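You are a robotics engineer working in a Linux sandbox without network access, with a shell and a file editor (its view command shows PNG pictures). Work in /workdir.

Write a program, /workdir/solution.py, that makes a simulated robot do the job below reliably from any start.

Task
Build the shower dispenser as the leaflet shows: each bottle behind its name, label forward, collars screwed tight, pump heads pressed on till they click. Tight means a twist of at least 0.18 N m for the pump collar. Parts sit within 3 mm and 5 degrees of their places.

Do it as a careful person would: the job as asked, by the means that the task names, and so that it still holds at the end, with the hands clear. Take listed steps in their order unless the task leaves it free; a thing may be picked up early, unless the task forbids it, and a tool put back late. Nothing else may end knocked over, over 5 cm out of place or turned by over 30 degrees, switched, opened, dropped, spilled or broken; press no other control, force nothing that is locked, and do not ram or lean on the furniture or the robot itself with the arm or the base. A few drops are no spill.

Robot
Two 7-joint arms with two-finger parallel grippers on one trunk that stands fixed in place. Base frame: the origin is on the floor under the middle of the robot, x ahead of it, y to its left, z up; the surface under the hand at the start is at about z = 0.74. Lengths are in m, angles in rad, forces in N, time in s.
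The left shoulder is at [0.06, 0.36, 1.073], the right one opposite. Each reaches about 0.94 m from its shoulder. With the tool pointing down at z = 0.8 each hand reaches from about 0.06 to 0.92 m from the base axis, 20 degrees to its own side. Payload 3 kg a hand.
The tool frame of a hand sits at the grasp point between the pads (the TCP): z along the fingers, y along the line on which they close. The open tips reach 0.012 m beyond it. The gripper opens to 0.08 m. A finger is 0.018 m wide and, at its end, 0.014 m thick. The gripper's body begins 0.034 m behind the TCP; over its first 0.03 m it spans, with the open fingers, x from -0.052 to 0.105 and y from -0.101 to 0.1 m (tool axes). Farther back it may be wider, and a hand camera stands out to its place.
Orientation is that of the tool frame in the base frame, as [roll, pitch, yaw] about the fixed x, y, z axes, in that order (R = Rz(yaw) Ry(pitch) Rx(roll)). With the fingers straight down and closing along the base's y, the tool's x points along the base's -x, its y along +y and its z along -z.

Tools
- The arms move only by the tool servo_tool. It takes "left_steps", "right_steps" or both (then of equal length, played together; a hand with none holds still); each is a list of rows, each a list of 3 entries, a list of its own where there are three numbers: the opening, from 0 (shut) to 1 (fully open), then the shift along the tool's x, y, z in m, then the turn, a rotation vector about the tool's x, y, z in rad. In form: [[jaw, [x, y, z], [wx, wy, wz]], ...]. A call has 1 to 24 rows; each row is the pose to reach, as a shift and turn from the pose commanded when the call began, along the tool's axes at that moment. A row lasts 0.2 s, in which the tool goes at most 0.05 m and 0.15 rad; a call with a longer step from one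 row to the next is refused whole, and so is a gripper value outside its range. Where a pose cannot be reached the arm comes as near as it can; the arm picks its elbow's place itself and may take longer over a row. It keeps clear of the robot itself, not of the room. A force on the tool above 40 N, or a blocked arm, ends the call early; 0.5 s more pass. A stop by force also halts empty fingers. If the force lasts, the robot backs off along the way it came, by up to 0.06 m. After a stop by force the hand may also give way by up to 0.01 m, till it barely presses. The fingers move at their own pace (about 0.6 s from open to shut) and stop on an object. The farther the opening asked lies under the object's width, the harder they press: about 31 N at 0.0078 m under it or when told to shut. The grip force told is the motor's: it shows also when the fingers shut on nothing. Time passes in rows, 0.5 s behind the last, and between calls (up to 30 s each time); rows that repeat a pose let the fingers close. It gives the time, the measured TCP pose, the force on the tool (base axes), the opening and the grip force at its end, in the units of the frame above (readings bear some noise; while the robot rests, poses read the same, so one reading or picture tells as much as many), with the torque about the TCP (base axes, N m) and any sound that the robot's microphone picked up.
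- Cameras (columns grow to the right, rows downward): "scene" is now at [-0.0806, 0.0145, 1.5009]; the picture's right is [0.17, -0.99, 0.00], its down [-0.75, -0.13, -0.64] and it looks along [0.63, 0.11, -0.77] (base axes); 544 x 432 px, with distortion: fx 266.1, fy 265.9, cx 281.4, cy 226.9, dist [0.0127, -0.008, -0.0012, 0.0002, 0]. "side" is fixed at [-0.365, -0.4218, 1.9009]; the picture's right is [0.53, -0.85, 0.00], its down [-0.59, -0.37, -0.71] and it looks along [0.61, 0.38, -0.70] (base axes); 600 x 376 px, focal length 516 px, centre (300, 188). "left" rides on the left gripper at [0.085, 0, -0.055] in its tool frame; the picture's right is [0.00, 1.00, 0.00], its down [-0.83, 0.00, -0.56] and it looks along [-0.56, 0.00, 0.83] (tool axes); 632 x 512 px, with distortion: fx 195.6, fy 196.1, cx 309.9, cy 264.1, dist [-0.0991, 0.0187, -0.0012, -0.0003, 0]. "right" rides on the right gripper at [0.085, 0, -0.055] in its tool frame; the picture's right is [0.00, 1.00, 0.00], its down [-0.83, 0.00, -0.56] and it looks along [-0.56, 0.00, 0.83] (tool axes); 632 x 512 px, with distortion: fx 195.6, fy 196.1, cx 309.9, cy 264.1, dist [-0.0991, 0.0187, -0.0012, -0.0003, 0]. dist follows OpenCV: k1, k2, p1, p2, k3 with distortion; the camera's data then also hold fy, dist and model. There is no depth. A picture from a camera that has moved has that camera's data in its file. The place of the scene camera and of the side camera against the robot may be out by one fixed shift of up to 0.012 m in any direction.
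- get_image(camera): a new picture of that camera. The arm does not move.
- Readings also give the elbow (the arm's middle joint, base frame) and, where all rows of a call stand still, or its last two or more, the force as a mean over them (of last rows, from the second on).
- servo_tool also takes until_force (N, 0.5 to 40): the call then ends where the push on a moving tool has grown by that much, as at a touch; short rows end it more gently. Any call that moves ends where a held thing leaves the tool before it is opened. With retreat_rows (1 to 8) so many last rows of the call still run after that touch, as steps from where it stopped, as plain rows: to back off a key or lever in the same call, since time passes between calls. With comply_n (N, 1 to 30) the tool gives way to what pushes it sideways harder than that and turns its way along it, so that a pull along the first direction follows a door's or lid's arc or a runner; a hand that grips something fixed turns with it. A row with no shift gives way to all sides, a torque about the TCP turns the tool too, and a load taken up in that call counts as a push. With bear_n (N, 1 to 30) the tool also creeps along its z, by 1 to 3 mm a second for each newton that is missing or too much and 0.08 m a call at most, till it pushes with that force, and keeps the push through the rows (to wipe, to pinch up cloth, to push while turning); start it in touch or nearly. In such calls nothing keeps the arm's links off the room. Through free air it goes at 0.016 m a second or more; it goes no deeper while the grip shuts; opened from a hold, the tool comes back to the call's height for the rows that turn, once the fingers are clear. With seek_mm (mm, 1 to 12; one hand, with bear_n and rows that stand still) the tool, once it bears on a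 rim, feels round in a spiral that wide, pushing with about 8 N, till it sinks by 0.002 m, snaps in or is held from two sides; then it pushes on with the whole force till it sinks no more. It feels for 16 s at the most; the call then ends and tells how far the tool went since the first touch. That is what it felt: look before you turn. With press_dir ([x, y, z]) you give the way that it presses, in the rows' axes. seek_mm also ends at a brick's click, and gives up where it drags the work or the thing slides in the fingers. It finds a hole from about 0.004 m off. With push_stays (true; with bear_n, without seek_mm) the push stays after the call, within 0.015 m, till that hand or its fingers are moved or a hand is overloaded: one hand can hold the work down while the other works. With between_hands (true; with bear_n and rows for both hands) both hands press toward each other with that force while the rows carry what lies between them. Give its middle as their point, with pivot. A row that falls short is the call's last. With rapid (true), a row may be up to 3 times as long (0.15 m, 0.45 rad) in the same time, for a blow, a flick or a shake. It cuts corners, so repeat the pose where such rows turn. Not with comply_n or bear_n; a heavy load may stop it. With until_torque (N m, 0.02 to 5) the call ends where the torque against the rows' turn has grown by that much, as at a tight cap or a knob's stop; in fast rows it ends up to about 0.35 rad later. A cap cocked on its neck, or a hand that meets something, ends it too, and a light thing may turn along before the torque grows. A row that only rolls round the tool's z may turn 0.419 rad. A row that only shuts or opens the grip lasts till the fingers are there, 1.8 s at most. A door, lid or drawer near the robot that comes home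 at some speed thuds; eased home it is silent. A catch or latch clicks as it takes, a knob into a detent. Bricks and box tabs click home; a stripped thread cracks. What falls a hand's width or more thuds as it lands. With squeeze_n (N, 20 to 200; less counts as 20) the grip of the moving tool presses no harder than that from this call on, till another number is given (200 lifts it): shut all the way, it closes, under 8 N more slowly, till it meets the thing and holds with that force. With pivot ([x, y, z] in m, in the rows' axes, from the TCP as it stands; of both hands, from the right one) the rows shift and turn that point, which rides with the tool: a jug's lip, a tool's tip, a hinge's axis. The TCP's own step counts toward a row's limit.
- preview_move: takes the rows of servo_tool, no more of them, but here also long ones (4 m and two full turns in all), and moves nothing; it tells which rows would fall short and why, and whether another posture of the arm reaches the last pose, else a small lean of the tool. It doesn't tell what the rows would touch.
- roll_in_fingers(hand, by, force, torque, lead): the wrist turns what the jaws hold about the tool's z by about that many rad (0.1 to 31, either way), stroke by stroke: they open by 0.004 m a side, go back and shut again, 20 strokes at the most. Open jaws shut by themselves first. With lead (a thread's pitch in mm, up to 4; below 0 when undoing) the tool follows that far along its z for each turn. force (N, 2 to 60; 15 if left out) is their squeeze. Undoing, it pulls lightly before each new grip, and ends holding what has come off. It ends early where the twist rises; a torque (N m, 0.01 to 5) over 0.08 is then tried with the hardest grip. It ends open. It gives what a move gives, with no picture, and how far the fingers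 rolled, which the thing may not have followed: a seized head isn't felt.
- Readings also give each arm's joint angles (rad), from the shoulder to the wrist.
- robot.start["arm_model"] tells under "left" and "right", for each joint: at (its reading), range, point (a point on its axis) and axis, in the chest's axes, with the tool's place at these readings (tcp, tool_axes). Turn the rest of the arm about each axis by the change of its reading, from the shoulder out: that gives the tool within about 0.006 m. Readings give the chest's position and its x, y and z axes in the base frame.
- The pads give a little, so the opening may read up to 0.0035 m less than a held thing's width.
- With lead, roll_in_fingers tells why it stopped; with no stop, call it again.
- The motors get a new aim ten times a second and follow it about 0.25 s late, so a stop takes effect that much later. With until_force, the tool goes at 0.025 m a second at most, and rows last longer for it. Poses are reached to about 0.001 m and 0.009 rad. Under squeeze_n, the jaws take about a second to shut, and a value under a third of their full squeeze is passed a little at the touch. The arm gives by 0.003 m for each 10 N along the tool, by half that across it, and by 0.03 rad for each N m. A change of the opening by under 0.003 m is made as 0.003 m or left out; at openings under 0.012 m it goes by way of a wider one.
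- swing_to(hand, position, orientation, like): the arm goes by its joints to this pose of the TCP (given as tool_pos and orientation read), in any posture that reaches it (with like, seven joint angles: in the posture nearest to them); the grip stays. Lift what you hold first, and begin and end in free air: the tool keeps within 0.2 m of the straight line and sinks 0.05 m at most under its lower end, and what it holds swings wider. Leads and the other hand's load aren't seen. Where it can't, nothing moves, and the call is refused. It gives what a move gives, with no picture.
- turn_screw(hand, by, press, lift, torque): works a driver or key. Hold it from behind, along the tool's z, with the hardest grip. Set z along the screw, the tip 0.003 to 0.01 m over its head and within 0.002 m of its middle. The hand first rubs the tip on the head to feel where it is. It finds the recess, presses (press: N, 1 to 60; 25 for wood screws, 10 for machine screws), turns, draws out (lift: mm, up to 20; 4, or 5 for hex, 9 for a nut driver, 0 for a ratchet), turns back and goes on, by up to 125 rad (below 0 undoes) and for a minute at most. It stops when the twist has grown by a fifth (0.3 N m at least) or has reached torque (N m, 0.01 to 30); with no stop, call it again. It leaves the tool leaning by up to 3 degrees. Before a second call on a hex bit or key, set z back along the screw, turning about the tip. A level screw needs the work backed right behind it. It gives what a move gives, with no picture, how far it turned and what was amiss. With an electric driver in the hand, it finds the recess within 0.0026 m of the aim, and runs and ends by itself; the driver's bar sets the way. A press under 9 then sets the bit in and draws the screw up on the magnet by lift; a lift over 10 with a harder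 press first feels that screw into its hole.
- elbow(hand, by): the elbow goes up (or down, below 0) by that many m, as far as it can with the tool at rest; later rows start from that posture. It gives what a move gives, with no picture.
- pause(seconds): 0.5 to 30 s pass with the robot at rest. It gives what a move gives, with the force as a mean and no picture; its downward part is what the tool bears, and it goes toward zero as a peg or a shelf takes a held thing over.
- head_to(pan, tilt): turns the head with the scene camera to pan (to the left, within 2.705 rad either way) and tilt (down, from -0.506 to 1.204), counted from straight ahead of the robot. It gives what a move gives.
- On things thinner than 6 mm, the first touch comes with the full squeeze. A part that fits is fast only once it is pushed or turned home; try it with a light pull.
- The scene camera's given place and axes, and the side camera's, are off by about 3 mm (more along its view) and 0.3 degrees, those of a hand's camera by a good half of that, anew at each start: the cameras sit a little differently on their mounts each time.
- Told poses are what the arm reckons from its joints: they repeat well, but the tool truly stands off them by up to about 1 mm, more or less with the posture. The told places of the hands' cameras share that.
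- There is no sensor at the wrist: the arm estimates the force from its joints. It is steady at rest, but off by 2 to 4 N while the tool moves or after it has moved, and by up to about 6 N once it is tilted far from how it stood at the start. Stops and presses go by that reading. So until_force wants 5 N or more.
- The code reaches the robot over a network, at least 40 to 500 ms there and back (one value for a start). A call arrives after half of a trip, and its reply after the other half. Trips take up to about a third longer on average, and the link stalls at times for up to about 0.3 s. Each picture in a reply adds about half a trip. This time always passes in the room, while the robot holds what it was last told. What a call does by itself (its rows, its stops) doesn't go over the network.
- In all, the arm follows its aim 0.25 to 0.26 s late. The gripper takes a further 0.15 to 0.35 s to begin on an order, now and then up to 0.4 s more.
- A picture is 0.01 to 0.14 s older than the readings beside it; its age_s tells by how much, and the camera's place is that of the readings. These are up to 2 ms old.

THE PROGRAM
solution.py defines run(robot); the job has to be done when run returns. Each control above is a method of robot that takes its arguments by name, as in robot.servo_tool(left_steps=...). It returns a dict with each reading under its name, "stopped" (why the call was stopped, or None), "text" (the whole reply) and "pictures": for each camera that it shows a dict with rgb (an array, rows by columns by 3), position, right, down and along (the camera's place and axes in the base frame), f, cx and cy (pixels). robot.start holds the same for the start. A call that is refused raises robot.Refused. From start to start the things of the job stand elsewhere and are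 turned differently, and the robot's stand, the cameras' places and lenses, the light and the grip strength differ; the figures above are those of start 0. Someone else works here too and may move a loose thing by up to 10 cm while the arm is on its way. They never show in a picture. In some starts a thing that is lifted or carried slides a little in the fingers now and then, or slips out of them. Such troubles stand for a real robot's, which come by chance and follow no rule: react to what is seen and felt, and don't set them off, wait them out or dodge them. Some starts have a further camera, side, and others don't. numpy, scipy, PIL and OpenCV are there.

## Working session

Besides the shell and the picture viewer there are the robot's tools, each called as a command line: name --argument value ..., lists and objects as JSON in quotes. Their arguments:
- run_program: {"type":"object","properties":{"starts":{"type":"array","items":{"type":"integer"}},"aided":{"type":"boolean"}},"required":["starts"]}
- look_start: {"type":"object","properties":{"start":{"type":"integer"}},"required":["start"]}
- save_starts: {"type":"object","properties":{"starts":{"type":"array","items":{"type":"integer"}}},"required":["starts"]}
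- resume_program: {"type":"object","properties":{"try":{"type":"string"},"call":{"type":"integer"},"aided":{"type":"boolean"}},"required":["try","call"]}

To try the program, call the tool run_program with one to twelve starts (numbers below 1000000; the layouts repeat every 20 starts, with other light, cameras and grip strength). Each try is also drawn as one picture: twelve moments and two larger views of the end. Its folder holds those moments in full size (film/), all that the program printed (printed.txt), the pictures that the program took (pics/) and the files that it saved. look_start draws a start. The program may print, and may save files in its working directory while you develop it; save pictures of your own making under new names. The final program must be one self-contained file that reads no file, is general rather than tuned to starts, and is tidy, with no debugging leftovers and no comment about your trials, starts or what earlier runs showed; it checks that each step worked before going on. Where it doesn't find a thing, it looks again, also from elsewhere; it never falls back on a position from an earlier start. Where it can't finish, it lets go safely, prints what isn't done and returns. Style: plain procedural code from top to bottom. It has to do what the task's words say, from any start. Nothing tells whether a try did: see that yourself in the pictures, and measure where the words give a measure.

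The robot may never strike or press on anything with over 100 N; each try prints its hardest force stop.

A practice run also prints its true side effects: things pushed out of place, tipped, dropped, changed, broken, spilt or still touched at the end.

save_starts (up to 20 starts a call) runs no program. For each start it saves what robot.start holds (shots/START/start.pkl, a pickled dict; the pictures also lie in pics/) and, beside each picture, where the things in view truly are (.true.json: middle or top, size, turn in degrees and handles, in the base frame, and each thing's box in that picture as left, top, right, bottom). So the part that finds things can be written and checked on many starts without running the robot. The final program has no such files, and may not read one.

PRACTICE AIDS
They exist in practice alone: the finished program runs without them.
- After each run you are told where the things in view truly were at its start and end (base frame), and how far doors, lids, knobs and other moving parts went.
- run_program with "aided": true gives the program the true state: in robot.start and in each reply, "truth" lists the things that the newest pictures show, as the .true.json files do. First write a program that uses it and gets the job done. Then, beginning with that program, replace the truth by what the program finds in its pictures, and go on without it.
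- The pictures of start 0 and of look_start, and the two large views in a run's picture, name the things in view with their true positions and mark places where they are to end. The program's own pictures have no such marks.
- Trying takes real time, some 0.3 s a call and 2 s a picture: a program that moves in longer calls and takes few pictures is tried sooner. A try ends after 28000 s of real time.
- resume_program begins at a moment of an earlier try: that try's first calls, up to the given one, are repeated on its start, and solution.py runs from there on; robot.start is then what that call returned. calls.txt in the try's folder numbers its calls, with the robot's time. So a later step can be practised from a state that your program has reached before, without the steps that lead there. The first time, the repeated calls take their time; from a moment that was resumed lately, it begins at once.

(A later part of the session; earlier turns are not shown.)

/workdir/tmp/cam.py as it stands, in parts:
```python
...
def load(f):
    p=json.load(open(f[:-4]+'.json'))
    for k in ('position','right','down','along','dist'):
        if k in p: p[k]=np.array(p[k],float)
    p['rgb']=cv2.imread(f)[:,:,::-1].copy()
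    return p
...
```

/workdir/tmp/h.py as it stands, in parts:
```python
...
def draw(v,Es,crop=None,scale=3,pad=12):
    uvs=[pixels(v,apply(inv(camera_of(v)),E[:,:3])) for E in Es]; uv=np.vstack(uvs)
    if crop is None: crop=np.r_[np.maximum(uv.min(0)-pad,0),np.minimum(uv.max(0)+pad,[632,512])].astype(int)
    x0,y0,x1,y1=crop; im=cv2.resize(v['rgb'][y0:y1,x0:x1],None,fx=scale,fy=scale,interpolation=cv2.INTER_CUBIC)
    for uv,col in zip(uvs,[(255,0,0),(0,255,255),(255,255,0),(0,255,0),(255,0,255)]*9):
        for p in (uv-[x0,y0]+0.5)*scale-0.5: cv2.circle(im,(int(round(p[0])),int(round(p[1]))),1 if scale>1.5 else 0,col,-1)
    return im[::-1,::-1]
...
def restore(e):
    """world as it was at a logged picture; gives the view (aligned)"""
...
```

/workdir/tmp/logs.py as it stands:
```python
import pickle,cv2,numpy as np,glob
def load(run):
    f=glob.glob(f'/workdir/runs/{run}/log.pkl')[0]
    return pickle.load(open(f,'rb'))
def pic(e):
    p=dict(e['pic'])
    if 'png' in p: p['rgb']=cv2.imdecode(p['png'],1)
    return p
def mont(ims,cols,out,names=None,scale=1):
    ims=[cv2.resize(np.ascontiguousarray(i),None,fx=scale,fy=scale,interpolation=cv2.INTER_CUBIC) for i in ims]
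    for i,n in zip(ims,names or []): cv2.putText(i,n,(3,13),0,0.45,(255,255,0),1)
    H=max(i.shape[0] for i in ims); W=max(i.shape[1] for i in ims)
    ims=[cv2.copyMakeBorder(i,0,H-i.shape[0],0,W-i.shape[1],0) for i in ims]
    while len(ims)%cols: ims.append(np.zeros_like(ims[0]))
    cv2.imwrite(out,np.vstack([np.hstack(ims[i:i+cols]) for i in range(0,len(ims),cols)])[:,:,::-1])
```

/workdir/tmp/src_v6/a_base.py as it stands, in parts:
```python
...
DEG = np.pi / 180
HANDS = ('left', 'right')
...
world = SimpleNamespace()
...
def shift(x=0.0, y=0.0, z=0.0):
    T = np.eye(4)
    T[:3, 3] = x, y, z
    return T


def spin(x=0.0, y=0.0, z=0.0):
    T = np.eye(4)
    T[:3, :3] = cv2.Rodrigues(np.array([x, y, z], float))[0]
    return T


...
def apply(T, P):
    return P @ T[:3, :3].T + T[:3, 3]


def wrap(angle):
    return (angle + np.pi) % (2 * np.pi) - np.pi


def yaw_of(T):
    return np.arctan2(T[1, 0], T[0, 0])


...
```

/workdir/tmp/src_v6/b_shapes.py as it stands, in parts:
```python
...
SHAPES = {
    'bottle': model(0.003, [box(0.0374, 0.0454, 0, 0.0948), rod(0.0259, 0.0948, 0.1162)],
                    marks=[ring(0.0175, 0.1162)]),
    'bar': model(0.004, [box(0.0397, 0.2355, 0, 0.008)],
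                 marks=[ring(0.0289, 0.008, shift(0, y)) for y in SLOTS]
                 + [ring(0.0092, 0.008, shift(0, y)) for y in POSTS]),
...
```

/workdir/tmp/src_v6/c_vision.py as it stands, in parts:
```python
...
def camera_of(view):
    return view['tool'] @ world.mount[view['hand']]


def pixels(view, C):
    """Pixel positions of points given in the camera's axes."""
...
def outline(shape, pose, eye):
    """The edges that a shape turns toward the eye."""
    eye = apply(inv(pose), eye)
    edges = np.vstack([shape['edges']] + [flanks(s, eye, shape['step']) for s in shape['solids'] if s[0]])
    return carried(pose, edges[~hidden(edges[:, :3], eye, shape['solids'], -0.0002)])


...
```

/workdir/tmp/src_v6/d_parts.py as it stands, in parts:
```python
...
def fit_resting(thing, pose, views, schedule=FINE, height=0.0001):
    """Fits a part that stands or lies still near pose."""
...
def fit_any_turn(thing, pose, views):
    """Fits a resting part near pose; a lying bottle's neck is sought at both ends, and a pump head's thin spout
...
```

```bash
cd /workdir && grep -n "" runs/046_start1024/log.txt | sed -n '/install head 2/,$p' | head -50 | cut -c1-170; head -5 runs/046_start1024/log.txt
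```

```text
185: 659 #397  == install head 2 (-115.2 -307.2 -0.0 y-0 l0.1)
186: 659 #397  pick right cost 3.2 tilt 15 yaw 0 open 36 (0.3 68.3 143.0 y-0 l0.0)
187: 668 #402  hover (-115.2 -307.0 -0.0 y-0 l0.0) 
188: 674 #406  picked open 20.2 31.0
189: 682 #411  caddy (0.3 0.1 -0.0 y0 l0.0) 0.04 0.58 1.00 
190: 682 #411  held change [ 0.2 -0.1  0.1] [-0.   0.1  0.7] 
191: 682 #411  seat (-0.1 68.0 143.0 y0 l0.0) base 
192: 685 #414  caddy (0.3 0.0 -0.0 y0 l0.0) 0.02 0.57 1.00 
193: 685 #414  held change [ 0. -0.  0.] [ 0.  0. -0.] 
194: 685 #414  seat (0.2 67.9 143.0 y0 l0.0) base 
195: 688 #417  HEARD snap
196: 693 #417  pressed [-4.0, -2.7, 20.0] (-0.7 68.4 142.9 y179 l165.0)
197: 693 #417  lowered dz -15.2 [-4.0, -2.7, 20.0]
198: 697 #421  seen (0.5 68.0 143.4 y-0 l0.0) 0.74 
199: 711 #426  pressed [1.2, -1.4, 4.0] (0.8 67.6 173.6 y110 l179.6)
200: 715 #430  seen (0.6 67.9 143.6 y-0 l0.0) 0.73 
201: 715 #430  INSTALLED head (0.6 67.9 143.6 y-0 l0.0)  cpu 61
202: 715 #430  == install head 1 (-115.2 -241.3 -0.1 y-0 l0.1)
203: 715 #430  pick right cost 2.2 tilt 5 yaw 0 open 36 (0.3 0.0 143.0 y0 l0.0)
204: 723 #436  hover (-115.1 -241.0 -0.0 y-0 l0.0) 
205: 729 #440  picked open 20.2 30.6
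206: 736 #445  caddy (0.4 -0.1 -0.0 y0 l0.0) 0.02 0.59 1.00 
207: 736 #445  held change [0.1 0.  0. ] [-0.  -0.  -0.6] 
208: 736 #445  seat (-0.0 0.1 143.0 y0 l0.0) base 
209: 739 #448  caddy (0.5 -0.2 -0.0 y0 l0.0) 0.02 0.53 1.00 
210: 739 #448  held change [ 0.1 -0.   0.1] [-0.   0.1  1.1] 
211: 739 #448  seat (0.2 -0.0 143.0 y0 l0.0) base 
212: 742 #451  HEARD snap
213: 747 #451  pressed [-3.2, -1.4, 17.0] (0.2 0.4 143.1 y178 l175.2)
214: 747 #451  lowered dz -13.8 [-3.2, -1.4, 17.0]
215: 751 #455  seen (0.8 0.4 143.9 y-0 l0.1) 0.65 
216: 751 #455  TROUBLE a pump head is out of reach
217: 756 #460  caddy (0.4 -0.1 -0.0 y-0 l0.0) -0.07 0.54 0.97 
218: 756 #460  == install head 1 (0.8 0.4 143.9 y-0 l0.1)
219: 756 #460  TROUBLE a pump head is out of reach
220: 760 #464  caddy (0.6 -0.1 -0.0 y-0 l0.0) -0.11 0.56 0.97 
221: 760 #464  == install head 1 (0.8 0.4 143.9 y-0 l0.1)
222: 760 #464  TROUBLE a pump head is out of reach
223: 765 #468  caddy (0.8 -0.2 -0.0 y-0 l0.0) -0.01 0.59 0.97 
224: 765 #468  == install head 1 (0.8 0.4 143.9 y-0 l0.1)
225: 765 #468  TROUBLE a pump head is out of reach
226: 770 #472  caddy (0.7 -0.1 -0.0 y-0 l0.0) -0.08 0.59 0.97 
227: 770 #472  == install head 1 (0.8 0.4 143.9 y-0 l0.1)
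228: 770 #472  TROUBLE a pump head is out of reach
229: 774 #476  caddy (0.9 -0.1 -0.0 y0 l0.0) 0.02 0.52 0.97 
230: 774 #476  == install head 1 (0.8 0.4 143.9 y-0 l0.1)
231: 774 #476  TROUBLE a pump head is out of reach
232: 779 #480  caddy (0.7 -0.1 -0.0 y-0 l0.0) -0.12 0.53 0.97 
233: 779 #480  == install head 1 (0.8 0.4 143.9 y-0 l0.1)
234: 779 #480  TROUBLE a pump head is out of reach
   3 #4  kit (array([760.6,  -1.6, 751.1]), np.float64(0.01))
  19 #15  calibrated right [759.7  -0.2 751.3] -0.08
  35 #26  calibrated left [759.7   0.  751.2] 0.05
  35 #26  locate bottle ['(-54.0 239.4 0.3 y-92 l0.1)', '(60.3 180.1 0.1 y0 l0.2)', '(60.2 290.4 0.2 y-1 l0.2)']
  35 #26  locate bar ['(-140.2 0.1 7.8 y-0 l0.3)']
```

```bash
cd /workdir/tmp && cat > t50.py <<'EOF'
from h import *
L=load('046_start1017'); P=[e for e in L if 'pic' in e]
R=[e for e in P if 'look_round' in e['tag']]
print([ (e['n'],e['tag']) for e in R])
views=[restore(e) for e in R[:2]]
mont([v['rgb'][::-1,::-1] for v in views],2,'m.png')
th=[t for t in world.things if t.pose is None][0]
print(inv(world.kit)@shift(*th.last_seen))
ims=[]
for nm,T in (('true',shift(0.583,-0.251,0.752)@spin(z=-13*DEG)@shift(0.0085)),('false',world.kit@shift(.0584,-.1811,.0638)@spin(z=-75*DEG))):
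    p,s,sh=fit_any_turn(th,T,views)
    print(nm,(inv(world.kit)@p)[:3,3]*1000,yaw_of(p)/DEG,s,sh,[fit_resting(th,p,[v])[1:] for v in views])
    for v in views:
        u=pixels(v,apply(inv(camera_of(v)),p[:3,3])); u=np.clip(u,40,[632-40,512-40]).astype(int)
        ims.append(draw(v,[outline(SHAPES['head'],p,camera_of(v)[:3,3])],crop=np.r_[u-40,u+40],scale=4))
mont(ims,4,'m2.png')
EOF
python3 t50.py
```

```text
[(511, 'look_round/look'), (514, 'look_round/look')]
[[ 1.   -0.   -0.   -0.07]
 [ 0.    1.    0.   -0.2 ]
 [ 0.   -0.    1.    0.19]
 [ 0.    0.    0.    1.  ]]
true [ -21.6  -250.84    0.45] 25.97450978321866 0.2675837257984404 2.022222222222222 [(np.float64(0.21788997956123968), 1.0), (np.float64(0.37839861882993614), 1.0)]
false [  58.38 -181.02   63.78] -75.58303404099095 0.6462356659090823 0.6477272727272727 [(np.float64(0.6869232254264961), 0.33695652173913043), (np.float64(0.6203671015962542), 0.3409090909090909)]
```

View /workdir/tmp/m.png

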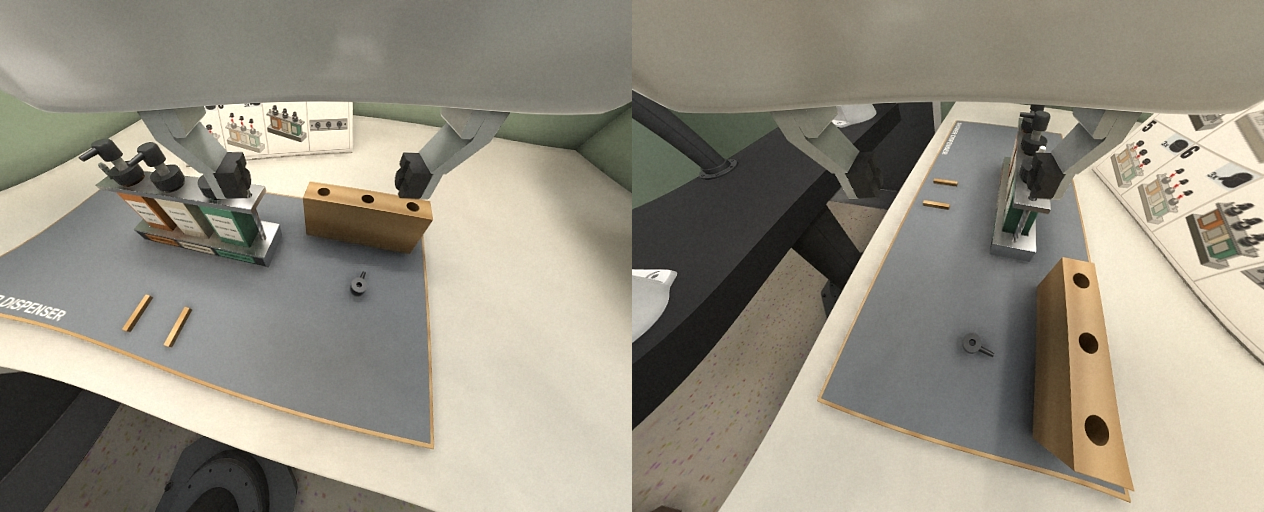

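View /workdir/tmp/m2.png

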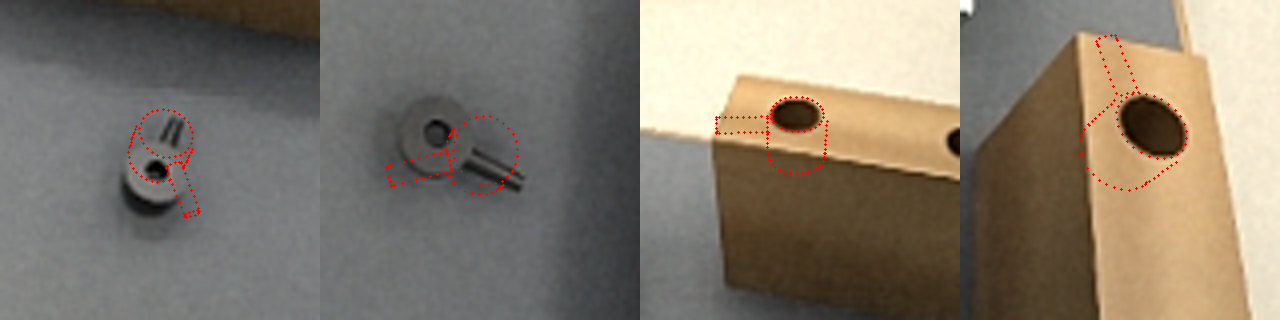

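```bash
cd /workdir/tmp && cat > t51.py <<'EOF'
from h import *
L=load(sys.argv[1]); a,b=int(sys.argv[2]),int(sys.argv[3])
prev=None
for e in L:
    if 'call' in e and a<=e['n']<=b:
        r=e['r']
        h=min(HANDS,key=lambda h:r[h+'_tool_pos'][2])
        print(e['n'],h[0],e['kw'],'yaw %.1f'%(wrap(r[h+'_orientation'][2]+np.pi)/DEG),np.array(r[h+'_tool_pos'])*1000,'o%.1f g%.0f'%(r[h+'_opening']*1000,r[h+'_grip_force']),r[h+'_contact_force'],r[h+'_wrist_torque'],(r['stopped'] or '')[:18])
EOF
python3 t51.py 046_start1016 358 404; cat mkdrop.sh; cat resume.py
```

```text
358 l {'until_torque': 0.28} yaw -172.0 [709.7 100.  881.1] o32.2 g22 [1.0, -1.2, 3.4] [0.15, 0.19, -0.27] 
359 l {'until_torque': 0.28} yaw -179.8 [709.7 100.1 881. ] o32.2 g22 [0.5, -0.9, 3.4] [0.03, 0.08, -0.29] 
360 l {} yaw 173.1 [709.7 100.1 880.9] o32.2 g22 [1.5, -1.7, 2.6] [0.1, 0.12, -0.26] 
361 l {'squeeze_n': 200} yaw 173.1 [709.7 100.2 879.7] o42.3 g0 [1.5, -1.4, 0.4] [0.14, 0.13, -0.24] 
362 l {} yaw 5.5 [709.5  99.8 882.7] o42.3 g0 [0.7, -0.1, 0.1] [0.08, 0.18, -0.23] 
363 l {} yaw 13.2 [709.6 100.6 882.1] o42.3 g0 [-0.4, 1.9, 1.0] [-0.17, -0.01, -0.28] 
364 l {'squeeze_n': 25} yaw 13.2 [709.6 100.5 882.1] o33.0 g22 [-0.3, 1.5, 1.0] [-0.13, 0.01, -0.29] 
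365 l {'until_torque': 0.28} yaw -52.5 [709.5 100.6 881.6] o33.0 g22 [0.7, -1.4, 0.7] [0.31, 0.08, -0.35] stopped in row 10 
366 l {} yaw -59.0 [709.4 100.4 881.7] o33.0 g22 [0.9, -2.6, 1.9] [0.34, 0.08, -0.09] 
367 l {} yaw -66.0 [709.4 100.6 881.7] o32.8 g20 [1.1, -0.6, 2.9] [0.03, 0.12, -0.2] 
368 l {} yaw -72.7 [709.5 100.6 881.7] o32.2 g22 [1.3, -0.6, 2.1] [0.02, 0.1, 0.01] 
369 l {} yaw -79.5 [709.6 101.  881.7] o32.2 g22 [2.7, -1.9, 0.9] [0.09, 0.2, 0.13] 
370 l {'squeeze_n': 200} yaw -80.1 [709.7 101.  881.7] o42.3 g0 [3.0, -1.4, 1.2] [0.08, 0.23, -0.3] 
371 l {} yaw 13.9 [710.  100.8 881.8] o42.3 g0 [1.3, 0.2, 0.1] [-0.05, 0.2, -0.17] 
372 l {'squeeze_n': 25} yaw 13.8 [710.  100.6 881.8] o32.2 g22 [1.7, -0.2, 0.5] [-0.02, 0.28, -0.18] 
373 l {'until_torque': 0.28} yaw 12.9 [710.2 100.5 881.8] o32.5 g19 [-0.3, 0.6, 0.3] [-0.25, 0.05, -0.21] stopped in row 2 (
374 l {} yaw 6.5 [710.5 100.5 881.8] o32.8 g20 [0.9, -0.6, 0.2] [-0.21, 0.08, 0.03] 
375 l {} yaw -0.9 [710.3 100.2 881.7] o33.0 g22 [0.3, -0.6, 0.4] [-0.04, 0.04, 0.08] 
376 l {} yaw -8.0 [710.5 100.2 881.7] o33.0 g21 [0.1, -0.2, 0.3] [-0.18, 0.02, 0.01] 
377 l {} yaw -15.0 [710.3 100.2 881.7] o32.5 g19 [0.7, -0.8, 0.3] [-0.06, 0.09, -0.06] 
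378 l {'squeeze_n': 200} yaw -15.5 [710.3 100.2 881.7] o42.3 g0 [0.5, -0.1, 0.2] [-0.07, 0.09, -0.11] 
379 l {} yaw 13.2 [709.6 101.  881.3] o42.3 g0 [2.4, 1.6, 0.7] [-0.06, 0.22, -0.24] 
380 l {'squeeze_n': 25} yaw 13.1 [709.6 100.8 881.9] o32.2 g22 [2.7, 1.2, 1.4] [0.01, 0.25, -0.3] 
381 l {'until_torque': 0.28} yaw 11.7 [709.8 100.4 882. ] o32.5 g19 [2.0, -0.8, 1.9] [-0.12, 0.28, -0.31] stopped in row 2 (
382 l {} yaw 5.3 [709.9 100.6 882. ] o32.8 g21 [1.1, -2.4, 2.0] [0.02, 0.11, -0.13] 
383 l {} yaw -1.5 [710.2 100.5 882.2] o33.0 g22 [-0.6, -0.4, 1.6] [0.05, 0.01, -0.03] 
384 l {} yaw -8.9 [710.3 100.4 882.2] o33.0 g20 [0.7, -1.2, 0.6] [0.08, 0.12, -0.12] 
385 l {} yaw -16.1 [709.3 100.3 882. ] o32.2 g19 [1.2, 0.4, 1.3] [-0.05, 0.14, -0.31] 
386 l {'squeeze_n': 200} yaw -16.1 [709.3 100.4 882. ] o42.3 g0 [1.6, 0.8, 1.3] [-0.04, 0.18, -0.36] 
387 l {} yaw 13.6 [709.4 101.6 882.1] o42.3 g0 [-0.7, 1.5, 1.1] [-0.11, -0.14, -0.28] 
388 l {'squeeze_n': 25} yaw 13.4 [709.4 101.5 882.1] o32.2 g22 [-0.4, 1.0, 1.0] [-0.05, -0.13, -0.29] 
389 l {'until_torque': 0.28} yaw 10.7 [709.5 101.3 882.1] o32.5 g24 [-1.6, -3.3, 2.5] [0.05, -0.33, -0.11] stopped in row 2 (
390 l {} yaw 4.6 [709.4 100.6 882.2] o32.8 g20 [-0.2, -1.3, 0.8] [0.21, -0.09, 0.28] 
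391 l {'squeeze_n': 200} yaw 4.1 [709.4 100.7 882.2] o41.7 g0 [-0.4, -0.8, 0.8] [0.24, -0.1, -0.04] 
392 l {} yaw 13.4 [709.9 100.5 882.3] o41.7 g0 [-0.4, -0.3, 2.1] [0.13, -0.04, -0.08] 
393 l {'squeeze_n': 25} yaw 13.4 [709.8 100.3 882.3] o32.2 g21 [1.0, -0.5, 2.0] [0.12, 0.08, -0.11] 
394 l {'until_torque': 0.28} yaw 11.4 [710.2 100.3 882.4] o32.5 g22 [1.0, -0.7, 1.4] [0.12, 0.12, -0.21] stopped in row 2 (
395 l {} yaw 5.4 [710.4 100.3 882.4] o32.8 g23 [0.0, -1.5, 0.4] [0.17, 0.05, 0.17] 
396 l {} yaw -1.7 [710.5 100.3 882.4] o33.0 g22 [0.3, -1.6, 0.3] [0.11, -0.04, 0.06] 
397 l {} yaw -9.0 [710.3 100.2 882.4] o33.0 g21 [1.5, -0.6, 1.7] [0.11, 0.26, -0.01] 
398 l {} yaw -16.2 [710.4 100.2 882.4] o32.5 g19 [1.9, -0.5, 1.9] [-0.07, 0.17, -0.18] 
399 l {'squeeze_n': 200} yaw -16.2 [710.4 100.2 882.4] o42.3 g0 [2.0, -0.2, 1.9] [-0.05, 0.18, -0.23] 
400 l {} yaw 13.7 [709.1 100.8 882.1] o42.3 g0 [0.4, -1.6, -1.2] [0.19, -0.02, -0.34] 
401 l {'squeeze_n': 25} yaw 13.6 [709.1 100.6 882. ] o32.2 g22 [0.9, -2.0, -1.1] [0.23, 0.03, -0.37] 
402 l {'until_torque': 0.28} yaw 10.6 [709.5 100.4 882. ] o32.5 g20 [0.5, -0.9, 0.3] [0.0, 0.15, -0.41] stopped in row 2 (
403 l {} yaw 4.0 [709.9 100.7 882.1] o32.8 g21 [2.4, -1.8, -0.2] [0.13, 0.3, 0.01] 
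404 l {'squeeze_n': 200} yaw 3.4 [709.9 100.7 882.1] o41.7 g0 [1.7, -1.7, -0.2] [0.2, 0.27, -0.31] 
#!/bin/bash
# mkdrop.sh KINDS SHARE RANGE GIVEUP LASTSTAGE
cd /workdir && ./build.sh dev && cat tmp/inj_drop.py >> solution.py && cat >> solution.py <<E
DROP_KINDS, DROP_SHARE, DROP_RANGE, DROP_GIVE_UP = '$1'.split(), $2, $3, $4
_build = build
class _Enough(Exception): pass
class _List(list):
    def remove(self, name):
        if name == '$5': raise _Enough
def build(undone):
    try: _build(_List())
    except _Enough: undone.clear()
E
"""resume.py RUN CALL experiment.py : builds a solution.py that restores the world at that call and runs experiment(robot)"""
import sys,base64,glob
sys.path.insert(0,'/workdir/tmp')
from logs import *
run,n,exp=sys.argv[1],int(sys.argv[2]),sys.argv[3]
L=load(run); P=[e for e in L if 'pic' in e]
e=[e for e in P if e['n']<=n][-1]; nxt=([x for x in P if x['n']>n] or [e])[0]
def plain(x):
    if isinstance(x,np.ndarray): return ('A',x.tolist())
    if isinstance(x,dict): return {k:plain(v) for k,v in x.items()}
    if isinstance(x,list): return [plain(v) for v in x]
    if isinstance(x,np.generic): return x.item()
    return x
S=plain({k:e.get(k) for k in('kit','caddy','mount','bias','things','held','in_hand','hand','origin')})
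src=''.join(open(f).read() for f in sorted(glob.glob('/workdir/src/[a-z]_*.py')))+open('/workdir/src/dev.py').read()
src+='''
STATE=%r
def unplain(x):
    if isinstance(x,tuple): return np.array(x[1])
    if isinstance(x,dict): return {k:unplain(v) for k,v in x.items()}
    if isinstance(x,list): return [unplain(v) for v in x]
    return x
def _run(robot):
    S=unplain(STATE); DEV.calls=%d
    r=robot.pause(seconds=0.5)
    things=[SimpleNamespace(**{'seat':None,**t,'tried':[]}) for t in S['things']]
    bias=S['bias'] or {h:np.eye(4) for h in HANDS}
    vars(world).update(robot=robot,reply=r,kit=S['kit'],caddy=S['kit'] if S['caddy'] is None else S['caddy'],busy=S['hand'],mount=S['mount'],bias=bias,correction=dict(bias),things=things,in_hand=S['in_hand'],origin=S['origin'],fast=False,width=r[S['hand']+'_opening'],
        held=next((t for t,h in zip(things,S['held']) if h),None),opening={h:0 if r[h+'_grip_force']>5 else r[h+'_opening'] for h in HANDS})
    world.aim={h:tool_pose(h) for h in HANDS}
    experiment(robot)
'''%(S,n)+open(exp).read()
open('/workdir/solution.py','w').write(src)
```

```bash
cd /workdir/tmp && cat inj_drop.py; cat t42.py; cat slips.py; python3 slips.py 2>&1 | tail -15
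```

```text
# ---- practice: let parts go in the middle of their carry
DROP = SimpleNamespace(rng=None, done=[], armed=None)
_pick = pick
def pick(thing, grasp):
    _pick(thing, grasp)
    if DROP.rng is None:
        DROP.rng = np.random.default_rng(int(world.robot.start['left_tool_pos'][0] * 1e4) + int(world.robot.start['pictures']['left']['f'] * 100))
    DROP.armed = None
    if thing.kind in DROP_KINDS and not any(t is thing for t in DROP.done) and DROP.rng.uniform() < DROP_SHARE:
        DROP.armed = DROP.rng.uniform(*DROP_RANGE)
    DROP.done.append(thing)
_servo = servo
def servo(hand, poses, opening=None, **options):
    if DROP.armed is None or not world.held or norm((poses[-1] - world.aim[hand])[:2, 3]) < 0.03:
        return _servo(hand, poses, opening, **options)
    k = int(DROP.armed * len(poses)) - 1
    say('NOTE DROP', world.held.kind, 'at %.2f' % DROP.armed)
    DROP.armed = None
    poses = (list(poses) + [poses[-1]] * 4)[:max(k, 0) + 3]
    steps = [untwist(inv(world.aim[hand]) @ T) for T in poses]
    rows = [[0.0 if i < k else float((world.width + 0.006) / 0.08), d[:3].tolist(), d[3:].tolist()] for i, d in enumerate(steps)]
    world.reply = world.robot.servo_tool(**{f'{hand}_steps': rows})
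    world.aim[hand] = poses[-1]
    set_jaws(hand, 0)
    raise Trouble('INJECTED drop')
_look_round = look_round
def look_round(thing):
    t0 = time.process_time()
    _look_round(thing)
    say('NOTE round', thing.kind, rel(thing.pose), 'cpu %.0f' % (time.process_time() - t0), [(e['name'][-14:], np.round(1000 * apply(inv(world.kit), np.array(e['centre']))), e['yaw'], e['tilt']) for e in DEV.truth or () if NAME[thing.kind] in e['name']])
    if thing.pose is None:
        DROP.failed = getattr(DROP, 'failed', 0) + 1
        if DROP.failed >= DROP_GIVE_UP:
            raise RuntimeError('not found')
from t12 import *
N=int(sys.argv[1]); rng=np.random.default_rng(int(sys.argv[2]))
only=eval(sys.argv[3]) if len(sys.argv)>3 else None
def seat(t,slot): t.pose=world.kit@shift(0,SLOTS[slot],KINDS[t.kind].seat); t.slot=slot
PTS=grid(span(.0187,.00935),span(.0227,.00567),np.linspace(0,.0948,20)); PTS=np.vstack([PTS,rims(SHAPES['bottle']['solids'][1],.003)[:,:3]])
bad=0
for i in range(N):
    s=i%20; layout(s); B=[[t for t in world.things if n in t.name][0] for n in('gel','cond','sham')]
    k=rng.integers(3); t=B[k]
    for j in range(k): seat(B[j],j)
    f=0 if rng.uniform()<.5 else rng.uniform()
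    p=t.pose[:3,3]*(1-f)+f*seat_of('bottle',k)[:3,3]
    for _ in range(3000):
        a,r=rng.uniform(0,6.28),rng.uniform(.03,.1)
        pose=shift(p[0]+r*np.cos(a),p[1]+r*np.sin(a),.752)@spin(z=a+rng.normal(0,.7))@toppled('bottle',90*rng.integers(4),90)
        if ground(apply(pose,np.array([[0,0,.05]])),-.005)[0]>.75 and clearance(apply(pose,PTS),obstacles(t))>0.0005: break
    else: continue
    if only and i not in only: continue
    t.pose=pose
    if os.environ.get('TWO') and k<2:
        u=B[k+1]; p=u.pose[:3,3]; r2=np.random.default_rng(i)
        for _ in range(3000):
            a,r=r2.uniform(0,6.28),r2.uniform(.03,.1)
            q=shift(p[0]+r*np.cos(a),p[1]+r*np.sin(a),.752)@spin(z=a+r2.normal(0,.7))@toppled('bottle',90*r2.integers(4),90)
            if ground(apply(q,np.array([[0,0,.05]])),-.005)[0]>.75 and clearance(apply(q,PTS),obstacles(u))>0.0005: u.pose=q; break
    R=inv(world.kit)@pose; out=[]; t0=time.time()
    try:
        for _ in range(12):
            left=[j for j in range(3) if B[j].slot is None]
            if not left: break
            j=max(left,key=lambda j:urgency(B[j])); u=B[j]; goal=seat_of('bottle',j)
            g=NO_WAY if has_fallen(u) else plan_grasp(u,goal,[0])
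            if g is NO_WAY: g=plan_relay(u,goal); out.append('R'+desc(u,g)); u.pose=g.goal@twist(np.random.default_rng(len(out)).normal(0,1,6)*[.0005,.0005,.0005,.005,.005,.005]); u.tried.append(g)
            else: out.append(desc(u,g)); seat(u,j)
        else: raise Trouble('loop')
    except Trouble as e: bad+=1; out.append('BAD '+str(e))
    print(i,'kit',world.kit[:2,3],'k',k,'f%.1f'%f,(apply(R,np.array([0,0,.055]))*1000).round(),'neck',round(np.arctan2(R[1,2],R[0,2])/DEG),*(out if 'BAD' in out[-1] or only else ['relays %d'%sum(o[0]=='R' for o in out)]),'%.0fs'%(time.time()-t0),flush=True)
print('bad',bad)
import glob,re,collections
tot=collections.Counter(); 
for f in sorted(glob.glob('/workdir/runs/*/log.txt')):
    kind=None; pn=None; ev=[]; n=0
    for l in open(f):
        m=re.search(r'#(\d+) ',l)
        if not m: continue
        c=int(m.group(1))
        if '== install' in l: kind=l.split('install ')[1].split()[0]
        if ' pick ' in l: tilt=(re.search(r'tilt (\d+)',l) or [0,'?'])[1]
        if 'picked' in l: pn=c; tot[kind]+=1; n+=1
        if 'TROUBLE' in l and ('left the' in l or 'not seen in the f' in l) and pn: ev.append('%s/p%d/+%d/r%s/t%s'%(kind,n,c-pn,(re.search(r'row (\d+)',l) or [0,'?'])[1],tilt)); pn=None
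    if ev: print(f.split('/')[-2],n,*ev)
print(tot)
042_start324 9 bottle/p3/+1/r5/t0
042_start326 8 bar/p7/+1/r6/t0
042_start329 17 bottle/p3/+2/r3/t0 bottle/p9/+1/r8/t90 bottle/p17/+2/r6/t45
042_start331 8 bottle/p1/+1/r10/t0
042_start333 14 bar/p13/+1/r6/t0
043_start335 10 bottle/p5/+7/r5/t90
043_start338 8 bottle/p1/+1/r6/t0
045_start335 10 bottle/p8/+1/r4/t55
045_start338 5 bottle/p1/+1/r6/t0 bottle/p4/+1/r4/t0
045_start340 8 bottle/p5/+9/r?/t95
046_start1010 15 bottle/p2/+1/r5/t0 bottle/p3/+1/r5/t0
046_start1016 14 bottle/p1/+1/r5/t0
046_start1017 13 head/p13/+2/r4/t0
046_start1019 15 bottle/p2/+1/r8/t0
Counter({'bottle': 485, 'head': 165, 'pump': 160, 'collar': 159, 'bar': 100, None: 6})
```

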